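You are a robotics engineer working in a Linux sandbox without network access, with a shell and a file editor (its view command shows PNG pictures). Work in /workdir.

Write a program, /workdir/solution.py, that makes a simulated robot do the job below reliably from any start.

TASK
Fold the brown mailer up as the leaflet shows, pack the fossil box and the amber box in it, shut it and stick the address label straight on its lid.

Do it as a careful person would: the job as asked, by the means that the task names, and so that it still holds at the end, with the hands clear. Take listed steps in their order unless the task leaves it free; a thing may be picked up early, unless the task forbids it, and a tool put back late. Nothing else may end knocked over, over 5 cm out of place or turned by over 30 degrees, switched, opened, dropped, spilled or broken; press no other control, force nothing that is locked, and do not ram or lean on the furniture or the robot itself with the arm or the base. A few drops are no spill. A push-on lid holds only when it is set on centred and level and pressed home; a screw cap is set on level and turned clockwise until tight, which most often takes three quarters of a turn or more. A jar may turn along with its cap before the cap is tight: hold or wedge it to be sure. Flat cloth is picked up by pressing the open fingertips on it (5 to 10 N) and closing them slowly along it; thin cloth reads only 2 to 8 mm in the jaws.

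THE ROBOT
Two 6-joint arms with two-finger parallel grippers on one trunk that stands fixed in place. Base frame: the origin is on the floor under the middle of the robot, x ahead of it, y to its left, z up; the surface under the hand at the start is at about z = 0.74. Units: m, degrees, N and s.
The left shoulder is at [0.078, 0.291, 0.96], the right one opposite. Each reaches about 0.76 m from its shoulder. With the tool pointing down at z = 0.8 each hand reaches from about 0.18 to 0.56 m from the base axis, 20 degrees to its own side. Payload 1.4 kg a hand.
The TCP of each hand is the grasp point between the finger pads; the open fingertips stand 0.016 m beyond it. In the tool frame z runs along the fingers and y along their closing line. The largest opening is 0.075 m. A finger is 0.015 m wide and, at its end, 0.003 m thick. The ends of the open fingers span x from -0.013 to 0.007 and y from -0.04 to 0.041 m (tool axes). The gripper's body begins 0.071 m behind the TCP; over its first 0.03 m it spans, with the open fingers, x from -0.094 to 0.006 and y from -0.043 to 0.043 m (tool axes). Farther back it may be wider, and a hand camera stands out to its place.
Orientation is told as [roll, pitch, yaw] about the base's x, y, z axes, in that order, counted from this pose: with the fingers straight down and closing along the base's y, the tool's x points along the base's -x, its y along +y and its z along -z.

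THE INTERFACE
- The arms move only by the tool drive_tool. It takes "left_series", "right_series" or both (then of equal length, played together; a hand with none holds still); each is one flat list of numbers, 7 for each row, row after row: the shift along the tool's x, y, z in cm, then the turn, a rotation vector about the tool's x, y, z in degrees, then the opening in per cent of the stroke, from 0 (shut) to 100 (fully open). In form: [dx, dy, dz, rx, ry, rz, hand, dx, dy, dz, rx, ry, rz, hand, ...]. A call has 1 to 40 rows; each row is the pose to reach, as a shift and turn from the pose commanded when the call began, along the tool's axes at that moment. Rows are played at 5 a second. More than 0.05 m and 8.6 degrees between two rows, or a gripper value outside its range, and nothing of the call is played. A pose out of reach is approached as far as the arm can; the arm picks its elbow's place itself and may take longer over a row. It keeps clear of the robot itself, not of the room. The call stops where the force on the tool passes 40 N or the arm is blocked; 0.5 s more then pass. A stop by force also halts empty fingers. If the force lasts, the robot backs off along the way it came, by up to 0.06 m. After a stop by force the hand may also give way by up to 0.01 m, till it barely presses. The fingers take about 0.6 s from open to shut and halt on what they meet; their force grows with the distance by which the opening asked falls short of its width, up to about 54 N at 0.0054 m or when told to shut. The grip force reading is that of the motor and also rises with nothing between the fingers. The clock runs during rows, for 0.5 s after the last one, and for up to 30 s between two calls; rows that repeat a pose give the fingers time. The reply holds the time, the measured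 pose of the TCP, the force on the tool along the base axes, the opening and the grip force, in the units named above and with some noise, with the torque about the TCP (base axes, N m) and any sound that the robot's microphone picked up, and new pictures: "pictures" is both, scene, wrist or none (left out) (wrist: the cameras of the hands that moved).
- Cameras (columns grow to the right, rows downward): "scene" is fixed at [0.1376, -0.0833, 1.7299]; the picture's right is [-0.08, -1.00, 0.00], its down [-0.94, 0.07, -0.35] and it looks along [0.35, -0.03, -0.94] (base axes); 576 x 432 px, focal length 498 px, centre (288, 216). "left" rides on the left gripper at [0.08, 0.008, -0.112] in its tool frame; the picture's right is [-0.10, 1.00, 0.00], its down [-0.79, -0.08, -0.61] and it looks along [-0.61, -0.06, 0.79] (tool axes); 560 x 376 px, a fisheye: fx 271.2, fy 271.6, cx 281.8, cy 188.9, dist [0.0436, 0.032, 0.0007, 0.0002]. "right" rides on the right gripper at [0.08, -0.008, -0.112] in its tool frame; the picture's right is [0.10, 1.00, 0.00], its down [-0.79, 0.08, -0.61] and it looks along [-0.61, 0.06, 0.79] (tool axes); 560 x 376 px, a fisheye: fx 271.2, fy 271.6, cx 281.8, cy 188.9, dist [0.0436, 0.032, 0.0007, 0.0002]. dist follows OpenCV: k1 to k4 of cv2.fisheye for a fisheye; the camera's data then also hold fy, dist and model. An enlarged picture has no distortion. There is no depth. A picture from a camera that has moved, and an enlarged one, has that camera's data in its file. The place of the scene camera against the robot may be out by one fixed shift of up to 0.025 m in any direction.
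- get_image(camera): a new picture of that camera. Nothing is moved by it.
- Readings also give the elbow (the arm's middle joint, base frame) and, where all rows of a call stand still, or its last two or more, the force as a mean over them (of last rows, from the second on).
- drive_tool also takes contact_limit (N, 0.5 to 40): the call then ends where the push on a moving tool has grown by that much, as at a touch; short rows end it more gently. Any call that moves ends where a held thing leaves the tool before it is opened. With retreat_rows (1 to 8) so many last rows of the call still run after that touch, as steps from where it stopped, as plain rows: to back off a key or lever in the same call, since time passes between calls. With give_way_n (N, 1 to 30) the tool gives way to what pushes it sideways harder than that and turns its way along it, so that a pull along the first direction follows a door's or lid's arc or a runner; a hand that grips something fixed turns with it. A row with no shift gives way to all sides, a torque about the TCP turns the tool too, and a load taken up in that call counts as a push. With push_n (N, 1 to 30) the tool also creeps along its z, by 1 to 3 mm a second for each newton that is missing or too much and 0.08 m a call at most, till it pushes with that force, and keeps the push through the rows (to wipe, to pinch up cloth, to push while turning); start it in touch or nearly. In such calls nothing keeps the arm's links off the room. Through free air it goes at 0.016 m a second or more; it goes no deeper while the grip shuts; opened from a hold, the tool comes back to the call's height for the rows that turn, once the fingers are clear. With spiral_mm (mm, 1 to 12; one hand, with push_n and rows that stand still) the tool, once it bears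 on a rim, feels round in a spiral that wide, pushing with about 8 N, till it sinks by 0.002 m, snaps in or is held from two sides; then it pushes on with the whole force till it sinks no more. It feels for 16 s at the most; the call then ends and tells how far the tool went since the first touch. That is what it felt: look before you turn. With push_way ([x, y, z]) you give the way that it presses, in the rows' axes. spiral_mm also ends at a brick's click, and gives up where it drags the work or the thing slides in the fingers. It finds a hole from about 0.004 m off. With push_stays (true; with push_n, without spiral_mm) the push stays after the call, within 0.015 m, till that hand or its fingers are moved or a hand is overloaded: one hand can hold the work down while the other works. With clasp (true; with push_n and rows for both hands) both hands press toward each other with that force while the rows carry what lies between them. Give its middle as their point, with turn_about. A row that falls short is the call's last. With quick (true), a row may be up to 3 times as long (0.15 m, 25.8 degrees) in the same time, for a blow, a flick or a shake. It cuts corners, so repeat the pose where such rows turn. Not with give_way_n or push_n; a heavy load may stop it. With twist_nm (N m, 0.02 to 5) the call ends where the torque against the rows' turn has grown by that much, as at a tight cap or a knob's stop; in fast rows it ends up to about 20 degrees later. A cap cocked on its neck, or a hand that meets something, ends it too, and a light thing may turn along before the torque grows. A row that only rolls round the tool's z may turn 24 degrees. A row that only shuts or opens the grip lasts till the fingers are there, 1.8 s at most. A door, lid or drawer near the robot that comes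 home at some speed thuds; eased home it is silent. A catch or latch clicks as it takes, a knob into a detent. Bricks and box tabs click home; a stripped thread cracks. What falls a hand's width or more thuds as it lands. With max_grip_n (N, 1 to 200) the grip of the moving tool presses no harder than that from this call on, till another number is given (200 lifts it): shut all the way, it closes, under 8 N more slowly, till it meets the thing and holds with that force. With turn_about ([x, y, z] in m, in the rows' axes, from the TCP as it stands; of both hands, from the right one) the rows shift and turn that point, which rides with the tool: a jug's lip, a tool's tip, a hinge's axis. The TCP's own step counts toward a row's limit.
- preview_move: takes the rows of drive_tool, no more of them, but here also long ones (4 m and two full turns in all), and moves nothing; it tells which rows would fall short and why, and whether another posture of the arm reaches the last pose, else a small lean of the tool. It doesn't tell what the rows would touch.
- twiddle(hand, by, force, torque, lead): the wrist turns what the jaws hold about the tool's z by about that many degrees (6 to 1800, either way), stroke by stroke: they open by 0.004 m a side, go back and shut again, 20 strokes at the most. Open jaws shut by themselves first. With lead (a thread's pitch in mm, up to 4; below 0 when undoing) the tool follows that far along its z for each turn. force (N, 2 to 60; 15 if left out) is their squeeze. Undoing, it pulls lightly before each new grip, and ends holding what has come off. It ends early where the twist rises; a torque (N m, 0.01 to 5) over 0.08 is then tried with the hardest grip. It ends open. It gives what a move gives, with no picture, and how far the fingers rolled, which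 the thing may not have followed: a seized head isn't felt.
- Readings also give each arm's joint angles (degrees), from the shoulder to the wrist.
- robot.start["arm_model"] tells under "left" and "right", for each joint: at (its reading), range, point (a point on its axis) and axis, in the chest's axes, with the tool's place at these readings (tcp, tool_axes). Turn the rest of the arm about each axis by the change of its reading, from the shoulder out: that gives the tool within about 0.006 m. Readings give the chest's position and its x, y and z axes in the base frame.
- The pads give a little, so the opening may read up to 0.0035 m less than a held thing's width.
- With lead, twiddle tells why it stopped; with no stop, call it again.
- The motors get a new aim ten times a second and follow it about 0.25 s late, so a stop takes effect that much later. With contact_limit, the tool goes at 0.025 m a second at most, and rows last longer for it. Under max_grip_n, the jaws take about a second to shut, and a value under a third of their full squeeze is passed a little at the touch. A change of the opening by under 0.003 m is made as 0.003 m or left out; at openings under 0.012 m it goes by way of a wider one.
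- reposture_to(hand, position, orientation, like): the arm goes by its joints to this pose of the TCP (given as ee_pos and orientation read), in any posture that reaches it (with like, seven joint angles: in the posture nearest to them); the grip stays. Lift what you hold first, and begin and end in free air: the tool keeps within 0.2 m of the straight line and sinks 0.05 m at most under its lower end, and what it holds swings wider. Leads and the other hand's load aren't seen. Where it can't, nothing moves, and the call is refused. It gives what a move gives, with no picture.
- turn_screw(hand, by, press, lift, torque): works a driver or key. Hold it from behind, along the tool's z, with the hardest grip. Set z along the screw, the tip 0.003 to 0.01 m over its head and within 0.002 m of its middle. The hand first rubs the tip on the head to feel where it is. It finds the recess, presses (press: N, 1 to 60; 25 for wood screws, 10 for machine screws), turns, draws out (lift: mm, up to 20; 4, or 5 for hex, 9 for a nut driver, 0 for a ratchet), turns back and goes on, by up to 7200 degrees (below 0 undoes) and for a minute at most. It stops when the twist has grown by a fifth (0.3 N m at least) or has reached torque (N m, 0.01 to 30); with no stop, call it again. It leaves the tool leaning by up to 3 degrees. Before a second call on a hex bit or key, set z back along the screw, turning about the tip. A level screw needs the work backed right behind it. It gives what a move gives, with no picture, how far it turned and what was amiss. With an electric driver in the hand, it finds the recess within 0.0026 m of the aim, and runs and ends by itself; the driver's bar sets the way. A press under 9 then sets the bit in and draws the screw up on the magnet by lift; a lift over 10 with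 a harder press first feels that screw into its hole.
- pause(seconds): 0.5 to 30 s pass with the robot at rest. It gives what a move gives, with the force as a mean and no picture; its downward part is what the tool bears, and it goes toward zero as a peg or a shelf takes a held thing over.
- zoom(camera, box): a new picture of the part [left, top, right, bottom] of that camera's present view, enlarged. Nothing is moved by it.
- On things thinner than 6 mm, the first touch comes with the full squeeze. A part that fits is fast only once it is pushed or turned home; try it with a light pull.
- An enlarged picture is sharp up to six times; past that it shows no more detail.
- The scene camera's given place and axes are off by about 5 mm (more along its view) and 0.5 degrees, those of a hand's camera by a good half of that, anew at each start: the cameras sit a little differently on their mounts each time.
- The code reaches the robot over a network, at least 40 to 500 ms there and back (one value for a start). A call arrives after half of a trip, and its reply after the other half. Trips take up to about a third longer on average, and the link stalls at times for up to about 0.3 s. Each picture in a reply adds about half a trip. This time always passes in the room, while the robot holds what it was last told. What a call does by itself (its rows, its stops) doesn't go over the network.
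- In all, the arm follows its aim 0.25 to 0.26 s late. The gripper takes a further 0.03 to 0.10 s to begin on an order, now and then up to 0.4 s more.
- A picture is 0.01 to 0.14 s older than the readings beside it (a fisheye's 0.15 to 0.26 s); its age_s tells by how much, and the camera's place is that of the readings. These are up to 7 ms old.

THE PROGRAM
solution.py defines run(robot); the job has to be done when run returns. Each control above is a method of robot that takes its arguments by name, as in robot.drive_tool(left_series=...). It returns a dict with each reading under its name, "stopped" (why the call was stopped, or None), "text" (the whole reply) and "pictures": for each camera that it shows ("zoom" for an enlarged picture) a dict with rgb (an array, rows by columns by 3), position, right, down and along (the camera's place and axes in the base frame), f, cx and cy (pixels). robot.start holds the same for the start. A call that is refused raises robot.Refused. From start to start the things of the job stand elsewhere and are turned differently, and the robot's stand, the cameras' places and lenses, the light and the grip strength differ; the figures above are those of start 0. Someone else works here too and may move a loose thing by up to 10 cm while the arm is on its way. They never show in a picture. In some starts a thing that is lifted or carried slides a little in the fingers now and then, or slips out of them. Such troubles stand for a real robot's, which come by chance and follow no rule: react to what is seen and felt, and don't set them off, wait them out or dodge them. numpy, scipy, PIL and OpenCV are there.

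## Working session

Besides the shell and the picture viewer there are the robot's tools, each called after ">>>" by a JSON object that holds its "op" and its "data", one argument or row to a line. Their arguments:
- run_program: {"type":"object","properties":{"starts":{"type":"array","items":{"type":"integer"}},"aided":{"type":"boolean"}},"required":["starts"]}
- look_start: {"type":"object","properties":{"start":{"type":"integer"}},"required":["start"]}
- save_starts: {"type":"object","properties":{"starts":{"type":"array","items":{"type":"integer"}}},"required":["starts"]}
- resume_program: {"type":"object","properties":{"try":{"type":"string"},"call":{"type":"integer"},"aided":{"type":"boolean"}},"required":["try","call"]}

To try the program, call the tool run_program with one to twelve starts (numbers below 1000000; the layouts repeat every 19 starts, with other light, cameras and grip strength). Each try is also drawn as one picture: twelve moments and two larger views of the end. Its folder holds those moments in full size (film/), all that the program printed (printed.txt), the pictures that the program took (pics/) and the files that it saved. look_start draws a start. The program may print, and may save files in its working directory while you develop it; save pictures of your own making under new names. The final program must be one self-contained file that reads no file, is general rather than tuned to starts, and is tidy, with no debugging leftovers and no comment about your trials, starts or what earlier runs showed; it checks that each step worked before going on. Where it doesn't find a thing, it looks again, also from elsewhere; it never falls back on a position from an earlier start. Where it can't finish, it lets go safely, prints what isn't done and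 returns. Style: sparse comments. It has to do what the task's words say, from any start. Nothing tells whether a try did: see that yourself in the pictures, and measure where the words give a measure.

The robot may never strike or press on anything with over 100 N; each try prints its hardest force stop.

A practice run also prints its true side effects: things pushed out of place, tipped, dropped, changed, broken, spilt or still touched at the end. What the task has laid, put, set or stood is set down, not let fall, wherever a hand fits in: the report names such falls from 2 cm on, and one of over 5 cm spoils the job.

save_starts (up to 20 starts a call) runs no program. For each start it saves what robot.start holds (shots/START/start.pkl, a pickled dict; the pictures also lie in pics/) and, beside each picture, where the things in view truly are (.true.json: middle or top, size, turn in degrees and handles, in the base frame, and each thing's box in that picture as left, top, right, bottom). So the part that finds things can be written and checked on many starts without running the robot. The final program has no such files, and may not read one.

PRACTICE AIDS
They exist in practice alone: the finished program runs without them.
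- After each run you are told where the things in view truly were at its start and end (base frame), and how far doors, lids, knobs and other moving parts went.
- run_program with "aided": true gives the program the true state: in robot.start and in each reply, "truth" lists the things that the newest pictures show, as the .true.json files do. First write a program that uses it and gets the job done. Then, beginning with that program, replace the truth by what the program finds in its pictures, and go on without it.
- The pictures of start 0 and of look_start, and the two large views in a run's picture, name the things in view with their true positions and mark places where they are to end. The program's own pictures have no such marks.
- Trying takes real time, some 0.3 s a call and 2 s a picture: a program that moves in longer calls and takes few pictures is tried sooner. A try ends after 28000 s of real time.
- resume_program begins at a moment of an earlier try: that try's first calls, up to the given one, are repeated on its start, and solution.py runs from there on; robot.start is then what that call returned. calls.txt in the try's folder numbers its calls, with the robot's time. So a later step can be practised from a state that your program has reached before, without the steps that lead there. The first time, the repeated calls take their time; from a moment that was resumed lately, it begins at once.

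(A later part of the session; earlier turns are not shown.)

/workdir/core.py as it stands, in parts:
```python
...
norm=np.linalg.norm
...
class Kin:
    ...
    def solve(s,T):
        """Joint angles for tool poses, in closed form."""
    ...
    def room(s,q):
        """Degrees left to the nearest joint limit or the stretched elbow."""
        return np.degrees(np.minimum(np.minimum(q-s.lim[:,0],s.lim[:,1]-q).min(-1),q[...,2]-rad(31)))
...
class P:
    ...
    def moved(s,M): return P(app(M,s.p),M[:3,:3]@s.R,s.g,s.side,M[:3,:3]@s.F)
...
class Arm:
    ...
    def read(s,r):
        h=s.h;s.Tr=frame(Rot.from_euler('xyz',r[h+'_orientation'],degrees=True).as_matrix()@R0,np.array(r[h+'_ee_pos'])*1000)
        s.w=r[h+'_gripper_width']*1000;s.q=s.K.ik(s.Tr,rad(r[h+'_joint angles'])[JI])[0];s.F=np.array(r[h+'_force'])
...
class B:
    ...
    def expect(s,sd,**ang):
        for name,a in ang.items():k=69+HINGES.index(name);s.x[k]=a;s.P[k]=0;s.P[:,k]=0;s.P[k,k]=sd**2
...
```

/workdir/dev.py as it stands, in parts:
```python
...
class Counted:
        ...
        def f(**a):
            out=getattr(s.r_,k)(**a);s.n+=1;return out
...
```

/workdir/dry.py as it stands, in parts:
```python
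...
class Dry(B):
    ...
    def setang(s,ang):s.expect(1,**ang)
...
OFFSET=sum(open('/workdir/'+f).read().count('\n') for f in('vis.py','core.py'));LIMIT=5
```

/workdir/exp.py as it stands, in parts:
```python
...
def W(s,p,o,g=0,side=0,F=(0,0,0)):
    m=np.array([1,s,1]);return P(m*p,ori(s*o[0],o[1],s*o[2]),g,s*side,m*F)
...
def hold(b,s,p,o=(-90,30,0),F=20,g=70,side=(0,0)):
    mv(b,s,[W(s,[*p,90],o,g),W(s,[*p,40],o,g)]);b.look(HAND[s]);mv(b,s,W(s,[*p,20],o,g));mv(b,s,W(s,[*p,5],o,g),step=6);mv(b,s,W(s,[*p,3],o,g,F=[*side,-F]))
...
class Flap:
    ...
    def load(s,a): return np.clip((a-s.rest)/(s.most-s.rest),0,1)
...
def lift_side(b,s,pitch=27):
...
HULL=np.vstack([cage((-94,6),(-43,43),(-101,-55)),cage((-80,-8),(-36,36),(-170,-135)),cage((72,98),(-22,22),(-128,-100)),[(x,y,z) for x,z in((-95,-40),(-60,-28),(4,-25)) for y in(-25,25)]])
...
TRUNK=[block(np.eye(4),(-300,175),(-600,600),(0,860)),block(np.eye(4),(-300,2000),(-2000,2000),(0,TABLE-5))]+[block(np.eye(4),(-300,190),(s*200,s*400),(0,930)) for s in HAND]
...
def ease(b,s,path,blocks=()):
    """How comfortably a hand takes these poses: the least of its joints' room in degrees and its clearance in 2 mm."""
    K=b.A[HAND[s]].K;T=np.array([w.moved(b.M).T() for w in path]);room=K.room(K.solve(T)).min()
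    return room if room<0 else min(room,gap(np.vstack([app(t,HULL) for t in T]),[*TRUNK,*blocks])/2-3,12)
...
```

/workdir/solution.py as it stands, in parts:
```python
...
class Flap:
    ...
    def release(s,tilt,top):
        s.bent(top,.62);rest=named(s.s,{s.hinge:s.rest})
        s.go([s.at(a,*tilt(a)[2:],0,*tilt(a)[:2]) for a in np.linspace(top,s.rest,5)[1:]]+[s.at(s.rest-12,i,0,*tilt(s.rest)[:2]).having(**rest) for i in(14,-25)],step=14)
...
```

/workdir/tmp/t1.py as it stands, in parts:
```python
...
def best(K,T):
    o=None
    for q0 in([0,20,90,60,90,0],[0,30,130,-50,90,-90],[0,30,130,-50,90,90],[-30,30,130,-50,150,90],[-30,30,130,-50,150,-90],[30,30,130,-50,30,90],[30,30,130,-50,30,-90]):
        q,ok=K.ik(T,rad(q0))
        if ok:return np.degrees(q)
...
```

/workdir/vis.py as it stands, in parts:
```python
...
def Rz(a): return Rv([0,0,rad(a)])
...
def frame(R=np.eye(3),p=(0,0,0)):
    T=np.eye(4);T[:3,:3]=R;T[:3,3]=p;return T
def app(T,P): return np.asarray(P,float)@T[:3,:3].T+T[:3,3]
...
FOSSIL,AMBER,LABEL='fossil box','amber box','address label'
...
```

View /workdir/tmp/a.png

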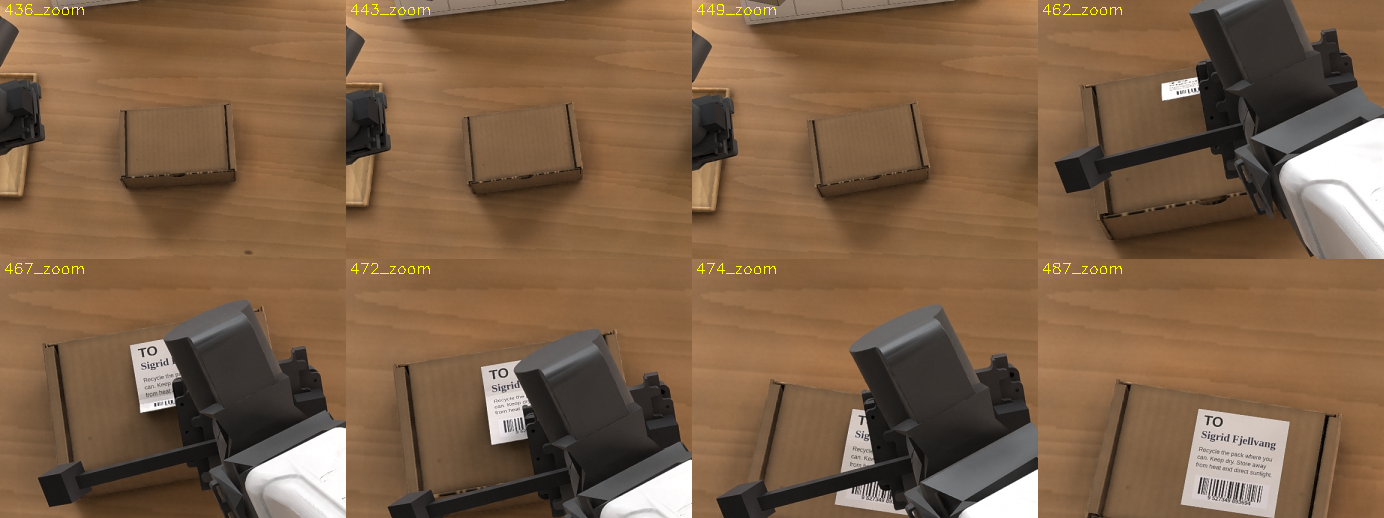

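```bash
cd /workdir
for r in 041 042 044 047 048 052 053 056 058 061 063 064 065 067 068 070; do f=$(ls -d runs/${r}_*|head -1)/solution.py; echo "== $r"; [ -f $f ] && sed -n '/^def main/,$p' $f | grep -v '^CK=' | tail -n +2 | cut -c1-230; done; grep -h -E 'look scene|CHECK' runs/042_*/log.txt runs/053_*/log.txt | cut -c1-150
```

```text
== 041
    b=restore(robot);robot.n=37;b.ang={};s=-1
    slide(b,345,-25,-20);park(b);relocate(b);save(b,'a')
    crease_back(b,s);save(b,'b');crease_front(b,s);save(b,'c');raise_back(b,s);park(b);relocate(b);save(b,'d')
== 042
    b=restore(robot);b.ang={};s=-1
    crease_back(b,s);save(b,'b');crease_front(b,s);save(b,'c');raise_back(b,s);park(b);relocate(b);save(b,'d')
== 044
    b=restore(robot);s=-1
    f=Flap(b,s,'front',(-112.6,56),(-1,0),'front',320,-90);f.measure();f.go(f.w(f.p+[-10,0,90],15,25))
    for z in(27,20,14,8,2):
        f.go(f.w([-123,56,z],25,25),step=6,quiet=False);b.p(b.last['right_force'],b.last['right_joint angles'],b.last['right_elbow'],b.last['right_ee_pos'])
== 047
    b=restore(robot);s=-1
    b.expect(12,back=70,front=20);b.expect(2,**{k:0 for k in HINGES if k not in('back','front')});relocate(b)
    raise_front(b,-1);save(b,'f');carry(b,-1,365,-25,0);back_ear(b,1);front_ear(b,1);carry(b,-1,400,-30,0);save(b,'g')
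== 048
    b=restore(robot);s=-1
    b.expect(12,back=70,front=20);b.expect(2,**{k:0 for k in HINGES if k not in('back','front')});relocate(b)
    raise_front(b,-1);save(b,'f');carry(b,-1,365,-25,0);back_ear(b,1);front_ear(b,1);carry(b,-1,400,-30,0);save(b,'g')
== 052
    b=restore(robot);s=-1
    if not DRY:b.expect(12,back=75,front=14);b.expect(2,**{k:0 for k in HINGES if k not in('back','front')});b.survey()
    hold(b,-s,(-20,192),(0,0,0),22,20)
    press_back(b,s);park(b);b.measure();b.r.pause(seconds=20);b.measure();save(b,'d')
== 053
    b=restore(robot);s=-1
    if not DRY:b.expect(12,back=75,front=14);b.expect(2,**{k:0 for k in HINGES if k not in('back','front')});b.survey()
    hold(b,-s,(-20,192),(0,0,0),22,20)
    press_back(b,s);park(b);slide(b,395,-28,0,o=(-90,12,0),pt=(-20,175));park(b);relocate(b);save(b,'e')
    raise_front(b,-1);relocate(b);save(b,'f');back_ear(b,1);front_ear(b,1);save(b,'g');lift_side(b,1);save(b,'h');roll(b,1)
== 056
    b=restore(robot);s=-1;b.expect(2,front=90)
    back_ear(b,1);nudge_back(b,1);front_ear(b,1);save(b,'g');lift_side(b,1);save(b,'h');roll(b,1)
== 058
    b=restore(robot);s=-1;b.expect(2,front=90,earBL=87)
    nudge_back(b,1);save(b,'g');lift_side(b,1);save(b,'h');roll(b,1)
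== 061
    b=restore(robot);lock(b,1)
== 063
    b=restore(robot);lock(b,1);let_go(b,-1);relocate(b);save(b,'k');s=-1
    back_ear(b,s,False);front_ear(b,s);save(b,'l');lift_side(b,s);save(b,'m');roll(b,s);save(b,'n');leave_side(b,1);leave_side(b,-1);relocate(b);save(b,'o')
    b.r.get_image(camera='scene')
== 064
    b=restore(robot);s=-1
    roll(b,s);save(b,'n');leave_side(b,1);leave_side(b,-1);relocate(b);save(b,'o')
    b.r.get_image(camera='scene');b.zoom()
== 065
    b=restore(robot);s=-1
    mv(b,1,now(b,1).but([0,6,0],F=(0,4,-20)))
    roll(b,s);save(b,'n');mv(b,1,now(b,1).but([0,-6,0],F=(0,0,-20)));leave_side(b,-1);leave_side(b,1);relocate(b);save(b,'o')
    b.r.get_image(camera='scene');b.zoom()
== 067
    b=restore(robot)
    pack(b,'fossil box',-28);pack(b,'amber box',31);park(b,1);relocate(b);save(b,'p');b.zoom()
== 068
    b=restore(robot);b.fix(**{**ANG,'back':89})
    take_front(b,-1);fold_wing(b,1);park(b,1);let_go(b,-1);save(b,'q')
    take_front(b,1);fold_wing(b,-1);park(b,-1);save(b,'r');b.zoom()
== 070
    b=restore(robot)
    let_go(b,1);relocate(b);save(b,'s');shut(b,-1);park(b,-1);b.r.pause(seconds=10);b.zoom();save(b,'t')
CHECKPOINT b call 66
CHECKPOINT c call 79
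CHECKPOINT d call 97
look scene 98 n 310 M [350. -26.] [-18.1] ([0.35, -0.026], -18.0) front=15 back=79
look scene 108 n 229 M [350.  -26.1] [-18.3] ([0.349, -0.026], -18.0) front=15 back=139(139) earBL=-4(-5) earBR=-7(-5)
look scene 110 n 193 M [350.  -26.1] [-18.3] ([0.349, -0.025], -18.0) front=16 back=143(143) earBL=-12(-13) earBR=-12(-13)
look scene 112 n 169 M [350.  -26.1] [-18.4] ([0.349, -0.025], -18.0) front=16 back=144(145) earBL=-12(-20) earBR=-12(-20)
look scene 115 n 300 M [350.  -26.1] [-18.4] ([0.349, -0.025], -18.0) front=15 back=85 earBL=-4(-8) earBR=-8(-8)
look scene!!!!!! 129 n 334 M [392.5 -31.2] [-5.4] ([0.385, -0.03], -5.0) front=15 back=83 earBL=-5 earBR=-8(-8)
CHECKPOINT e call 129
look scene 135 n 257 M [389.1 -33.2] [-5.4] ([0.385, -0.03], -5.0) front=15(14) back=82(82) earBL=-7(-8) earBR=-7
look scene!! 151 n 214 M [388.3 -30.7] [-3.4] ([0.389, -0.031], -3.0) front=79(91) back=81(82) earBL=-7 earBR=-7(-8)
look scene 152 n 214 M [389.4 -31.5] [-3.3] ([0.389, -0.031], -3.0) front=79(91) back=81(82) earBL=-7 earBR=-7(-8)
CHECKPOINT f call 152
look scene 160 n 236 M [389.4 -32.3] [-3.4] ([0.389, -0.032], -3.0) front=79(90) back=75(75) earFL=1(-3) earBL=77(74) earBR=-7(-8)
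look scene 168 n 247 M [389.8 -32.4] [-3.6] ([0.39, -0.032], -4.0) front=87(90) back=75(75) earFL=86(81) earBL=77 earBR=-7(-8)
CHECKPOINT g call 168
look scene 175 n 251 M [389.8 -32.5] [-3.7] ([0.39, -0.032], -4.0) front=87(90) back=75 earFL=86(81) earBL=77(74) topL=12(12) earBR=-7(-8)
look scene 189 n 268 M [390.6 -32.7] [-3.9] ([0.39, -0.032], -4.0) front=88(90) back=75(74) earFL=86 earBL=77 outerL=46(46) topL=21(23) earBR=-7(-8)
CHECKPOINT h call 189
CHECKPOINT i call 208
```

```bash
cd /workdir; cat > tmp/rec.py <<'E'
exec(open('/workdir/dry.py').read())
REC={}
class Rec(Dry):
    def go(s,step=30,hold=0,left=None,right=None,**kw):
        for h,t in(('left',left),('right',right)):
            if t is None:continue
            for w in t if isinstance(t,list) else[t]:
                REC.setdefault(s.step,[]).append((h,w,sys._getframe(2).f_lineno-OFFSET));s.A[h].goal=w.moved(s.M);s.setang(getattr(w,'ang',{}))
    def p(s,*a):pass
relocate=lambda *a:0
Arm.here=lambda s:None
b=Rec(15,(380,0,0))
def step(name,f,*a):b.step=name;f(b,*a)
def margins(steps,x,y,yaw,detail=False):
    M=frame(Rz(yaw),(x,y,740));out=[]
    for h in b.A:
        L=[(w,ln) for st in steps for hh,w,ln in REC[st] if hh==h]
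        if not L:continue
        key=(tuple(steps),h)
        if key not in CACHE:CACHE[key]=np.array([w.T() for w,_ in L])
        T=M@CACHE[key];K=b.A[h].K;q=K.solve(T);room=K.room(q);Pw=np.einsum('nij,pj->npi',T[:,:3,:3],HULL)+T[:,None,:3,3]
        d=np.min([norm(np.maximum(v,0),axis=-1)+np.minimum(v.max(-1),0) for O,half in TRUNK[:1]+TRUNK[2:] for v in[abs(app(O,Pw))-half]],(0,2))
        m=np.minimum(room,d/3);i=m.argmin();out.append((m[i],h[0],L[i][1],L[i][0].p,'body' if d[i]/3<room[i] else np.degrees(q[i]).round()))
    return min(out,key=lambda o:o[0]) if detail else min(o[0] for o in out)
CACHE={}
def show(steps,yaws,xs=range(460,259,-20),ys=range(120,-121,-20)):
    print(steps,yaws)
    for x in xs:print(x,' '.join(''.join('.' if v<0 else str(min(9,int(v))) for y in ys for v in[margins(steps,x,y,a)]) for a in yaws))
E
cat > tmp/feas.py <<'E'
exec(open('/workdir/tmp/rec.py').read())
s=-1;step('cb',crease_back,s);b.expect(1,back=22);step('cf',crease_front,s);step('rb',raise_back,s);b.expect(1,back=78)
b.step='pb';hold(b,-s,(-20,192),(0,0,0),22,20);step('pb',press_back,s)
for k in('cb','cf','rb','pb'):show([k],(0,-12,-24,-36),range(440,259,-30));print(margins([k],350,-26,-18,1),margins([k],400,0,-24,1),margins([k],300,0,-24,1))
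E
python3 tmp/feas.py
```

```text
['cb'] (0, -12, -24, -36)
440 ............. ............. ............. .89999999....
410 ............. ............. ....399999995 99999999999..
380 ............. ............. 4999999999999 9999999999999
350 ............. ...6999999999 9999999999999 9999999999999
320 ......0699999 7999999999999 9999999999999 9999741111111
290 ..39999999999 9999999999999 9999866666666 99950........
260 9999999999999 9999999999999 88851........ 7750.........
(np.float64(33.020491174844416), 'r', 72, array([163. , -98. ,  97.5]), array([ 16.,  40.,  78.,  55.,  77., -28.])) (np.float64(20.294815230787673), 'r', 72, array([ 207.5, -102.9,   45.3]), array([ 13.,  62.,  51.,  60.,  78., -25.])) (np.float64(9.599747919528435), 'r', 72, array([106.3, -96.8, 121.5]), 'body')
['cf'] (0, -12, -24, -36)
440 ............. ............. ............. 9999999999999
410 ............. ............. .079999999999 9999999999999
380 ............. ......1579999 9999999999999 9999999999999
350 ............1 .199999999999 9999999999999 9999999999999
320 .....79999976 6666666666666 2222222222222 1111111111111
290 .11111111111. ............. ............. .............
260 ............. ............. ............. .............
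(np.float64(14.257604365919406), 'l', 36, array([-68.,  -8.,  20.]), 'body') (np.float64(26.769732030076117), 'r', 72, array([ 201.2, -102.3,   78.3]), array([ 11.,  54.,  58.,  59.,  68., -37.])) (np.float64(-3.8313517476934273), 'l', 36, array([-68.,  -8.,  20.]), 'body')
['rb'] (0, -12, -24, -36)
440 ............. ............. ............. 2............
410 ............. ............. ............. 9999994......
380 ............. ............. 9999999999999 22222221.....
350 ............. .......12320. 5555540000000 .............
320 ............. 1899655555555 ............. .............
290 ......0111111 00000........ ............. .............
260 ............. ............. ............. .............
(np.float64(7.766591975009476), 'r', 72, array([-25.6, -84.9,  71.8]), 'body') (np.float64(8.684921530049424), 'r', 72, array([ 201.2, -102.3,   78.3]), array([  7.,  65.,  40.,  73.,  59., -49.])) (np.float64(-7.930140903803135), 'r', 72, array([-25.6, -84.9,  71.8]), 'body')
['pb'] (0, -12, -24, -36)
440 ............. ............. 999999997.... 30...........
410 ............. .27741....... 999999999984. 99999992.....
380 ............. 999999630.... 9999999999974 99999999996..
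350 ............. 9999999741... 9999999999996 9999999999986
320 333320....... 99999999852.. 9999999997433 77753333310..
290 ............. 5555556773110 666666652.... 533..........
260 ............. ........0.... 5543333...... 200..........
(np.float64(15.016293640750684), 'r', 129, array([  49.8, -196. ,  154. ]), array([-11.,  32., 100.,  73.,  45., -12.])) (np.float64(24.017076556012075), 'r', 129, array([  49.8, -196. ,  154. ]), array([-7., 31., 99., 64., 42.,  1.])) (np.float64(7.542043341213959), 'r', 130, array([ 34. , -66. ,  44.6]), 'body')
```

```bash
cd /workdir; cat > tmp/feas2.py <<'E'
exec(open('/workdir/tmp/rec.py').read())
def park(*a):pass
b.expect(1,back=82,front=15);step('rf',raise_front,-1);step('be',back_ear,1);b.expect(1,back=70);step('nb',nudge_back,1);step('fe',front_ear,1)
b.step='ls';b.expect(1,topL=0);lift_side(b,1);step('ro',roll,1);step('tf',take_front,-1);step('fw',fold_wing,1);step('bt',bend_tuck,1);step('sh',shut,1)
for k in('rf','be','nb','fe','ls','ro','tf','fw','bt','sh'):
    show([k],(15,0,-15),range(440,339,-25),range(120,-121,-30));m=margins([k],390,-30,-3,1);print('   ',round(m[0]),*m[1:])
E
python3 tmp/feas2.py
```

```text
['rf'] (15, 0, -15)
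440 999999999 999999998 .16999994
415 999999977 999999520 .15555331
390 6666662.. 2222222.. .00000...
365 00000.... ......... .........
340 ......... ......... .........
    2 r 72 [-122.6  -56.     7. ] body
['be'] (15, 0, -15)
440 999999999 999999999 999999999
415 555999999 999999999 999999999
390 ...399999 999999999 999999999
365 ...111111 444449999 999999999
340 ......... .....5555 999999999
    18 l 146 [  6.3 151.2 127.2] body
['nb'] (15, 0, -15)
440 999999999 999999999 .........
415 444444999 999999999 39999998.
390 ......899 999999999 999999999
365 ......799 999999999 999999999
340 ......799 111111159 999999999
    22 l 207 [  0. 200. 120.] body
['fe'] (15, 0, -15)
440 999999999 999999999 .38999999
415 999999999 999999999 .28999999
390 888888899 999999999 .28999999
365 000000045 999999999 .18999999
340 ......... 999999999 .18999999
    32 l 143 [-73.4 145.4  88.7] body
['ls'] (15, 0, -15)
440 999999996 999999999 999999999
415 000004999 999999999 999999999
390 .....1666 999999999 999999999
365 ......... 555555599 999999999
340 ......... .......44 247999999
    17 l 172 [ -5.  170.5 122.1] body
['ro'] (15, 0, -15)
440 777777999 999999999 999999999
415 .....0444 999999999 999999999
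390 ......... 999999999 999999999
365 ......... 555555569 999999999
340 ......... .......11 247777777
    17 l 187 [ -5.  145.6  55.4] body
['tf'] (15, 0, -15)
440 999999999 999999999 999999999
415 999999999 999999999 999999999
390 999999999 999999999 999999999
365 999999999 999999999 999755555
340 999999999 999999999 9994.....
    27 r 204 [-75.  -84.6 130. ] body
['fw'] (15, 0, -15)
440 999999999 999999999 .........
415 999999999 999999999 .69999997
390 339999999 999999999 799999999
365 ..4888888 666899999 999999999
340 ..0333333 ...388888 999999999
    25 l 146 [  1.1 139.1 222.4] body
['bt'] (15, 0, -15)
440 999999999 ..16996.. .........
415 899999999 .05999999 .........
390 369999999 .27999999 .........
365 .16999999 .46999999 .....143.
340 ..2799999 ..2699999 ....26999
    17 l 226 [ 22.4 144.8 243.3] [ 15.  22.  78.  71.  49. -75.]
['sh'] (15, 0, -15)
440 776...... ......... .........
415 99999.... ......... .........
390 9999993.. 56651.... .........
365 89999995. 899996... .........
340 555999994 2499999.. 44431....
    -17 l 238 [ 37.6  25.1 241.5] [ 34.  58.  14.  94.  69. -57.]
```

```bash
cd /workdir; grep -rh -o "heard[^']*" runs/06*/log.txt | sort | uniq -c; grep -rh TEXT runs/0[4-7]*/log.txt | sed 's/[0-9]\+/N/g' | sort | uniq -c | sort -rn | cut -c1-260 | head -12; cat > tmp/t4.py <<'E'
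exec(open('/workdir/dry.py').read());import glob
for k in range(19):
    b=Dry(k,(0,0,0));T={}
    for f in glob.glob(f'/workdir/shots/{k}/pics/*.true.json'):
        for x in json.load(open(f))['things']:T[x['name']]=x
    o=[]
    for n in(FOSSIL,AMBER):
        t=T[n];c=np.array(t['centre'])*1000-[0,0,748.5];best=[]
        for flip in(0,180):
            for pitch in(30,20,40):
              for roll in(0,-10,10,-20,20,-30,30):
                O=frame(Rz(t['yaw']+flip),c);best.append((round(min(8,ease(b,1,[W(1,(-6,0,z),(0,pitch,roll)).moved(O) for z in(7,45,90)]))-abs(roll)/5-abs(pitch-30)/10),(t['yaw']+flip+180)%360-180,pitch,roll))
        o.append((c[:2].round().tolist(),max(best)))
    print(k,*o)
E
python3 tmp/t4.py
```

```text
      5 heard: click, click
      9    TEXT ['stopped in row N (left hand): the held thing left the tool; the commanded pose is now the measured one']
      4    TEXT ['heard: click, click']
      3    TEXT ['stopped in row N (right hand): the held thing left the tool; the commanded pose is now the measured one']
      2    TEXT ['stopped in row N (right hand): the force on the tool passed its limit at N N (the readings are from after the stop); the commanded pose is now the measured one']
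      2    TEXT ['right hand out of reach, approached as far as the arm can: row N (row N: the arm would meet the other arm; short by N.N m and N.N degrees)']
      1    TEXT ['left hand out of reach, approached as far as the arm can: row N (row N: the arm would meet the other arm; short by N.N m and N.N degrees)']
      1    TEXT ["right hand out of reach, approached as far as the arm can: row N (row N: the arm would meet the robot's body; short by N.N m and N.N degrees)", 'heard: click, click']
0 ([532.0, 252.0], (8, 77.0, 30, 0)) ([438.0, 273.0], (8, 77.0, 30, 0))
1 ([434.0, 348.0], (8, -71.0, 30, 0)) ([525.0, 379.0], (8, -71.0, 30, 0))
2 ([441.0, 336.0], (8, 81.0, 30, 0)) ([346.0, 351.0], (8, 81.0, 30, 0))
3 ([474.0, 287.0], (8, -77.0, 30, 0)) ([568.0, 308.0], (8, -77.0, 30, 0))
4 ([328.0, 365.0], (8, 96.0, 30, 0)) ([423.0, 376.0], (8, 96.0, 30, 0))
5 ([503.0, 306.0], (8, 101.0, 30, 0)) ([409.0, 287.0], (8, -79.0, 30, 0))
6 ([307.0, 371.0], (8, 81.0, 30, 0)) ([402.0, 355.0], (8, 81.0, 30, 0))
7 ([417.0, 287.0], (8, -21.0, 30, 0)) ([451.0, 376.0], (8, -21.0, 30, 0))
8 ([473.0, 338.0], (8, 25.0, 30, 0)) ([513.0, 251.0], (8, 25.0, 30, 0))
9 ([604.0, 326.0], (8, 11.0, 30, 0)) ([586.0, 420.0], (8, 11.0, 30, 0))
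10 ([455.0, 383.0], (8, 101.0, 30, 0)) ([361.0, 365.0], (8, 101.0, 30, 0))
11 ([481.0, 287.0], (8, 1.0, 30, 0)) ([483.0, 191.0], (8, 1.0, 30, 0))
12 ([562.0, 297.0], (8, 78.0, 30, 0)) ([468.0, 318.0], (8, 78.0, 30, 0))
13 ([448.0, 352.0], (8, 71.0, 30, 0)) ([357.0, 382.0], (8, 71.0, 30, 0))
14 ([437.0, 269.0], (8, 83.0, 30, 0)) ([341.0, 281.0], (8, 83.0, 30, 0))
15 ([484.0, 263.0], (8, 93.0, 30, 0)) ([388.0, 258.0], (8, -87.0, 30, 0))
16 ([410.0, 236.0], (8, 73.0, 30, 0)) ([502.0, 208.0], (8, 73.0, 30, 0))
17 ([377.0, 338.0], (8, 96.0, 30, 0)) ([473.0, 348.0], (8, 96.0, 30, 0))
18 ([625.0, 304.0], (6, -72.0, 30, 10)) ([534.0, 275.0], (8, -72.0, 30, 0))
```

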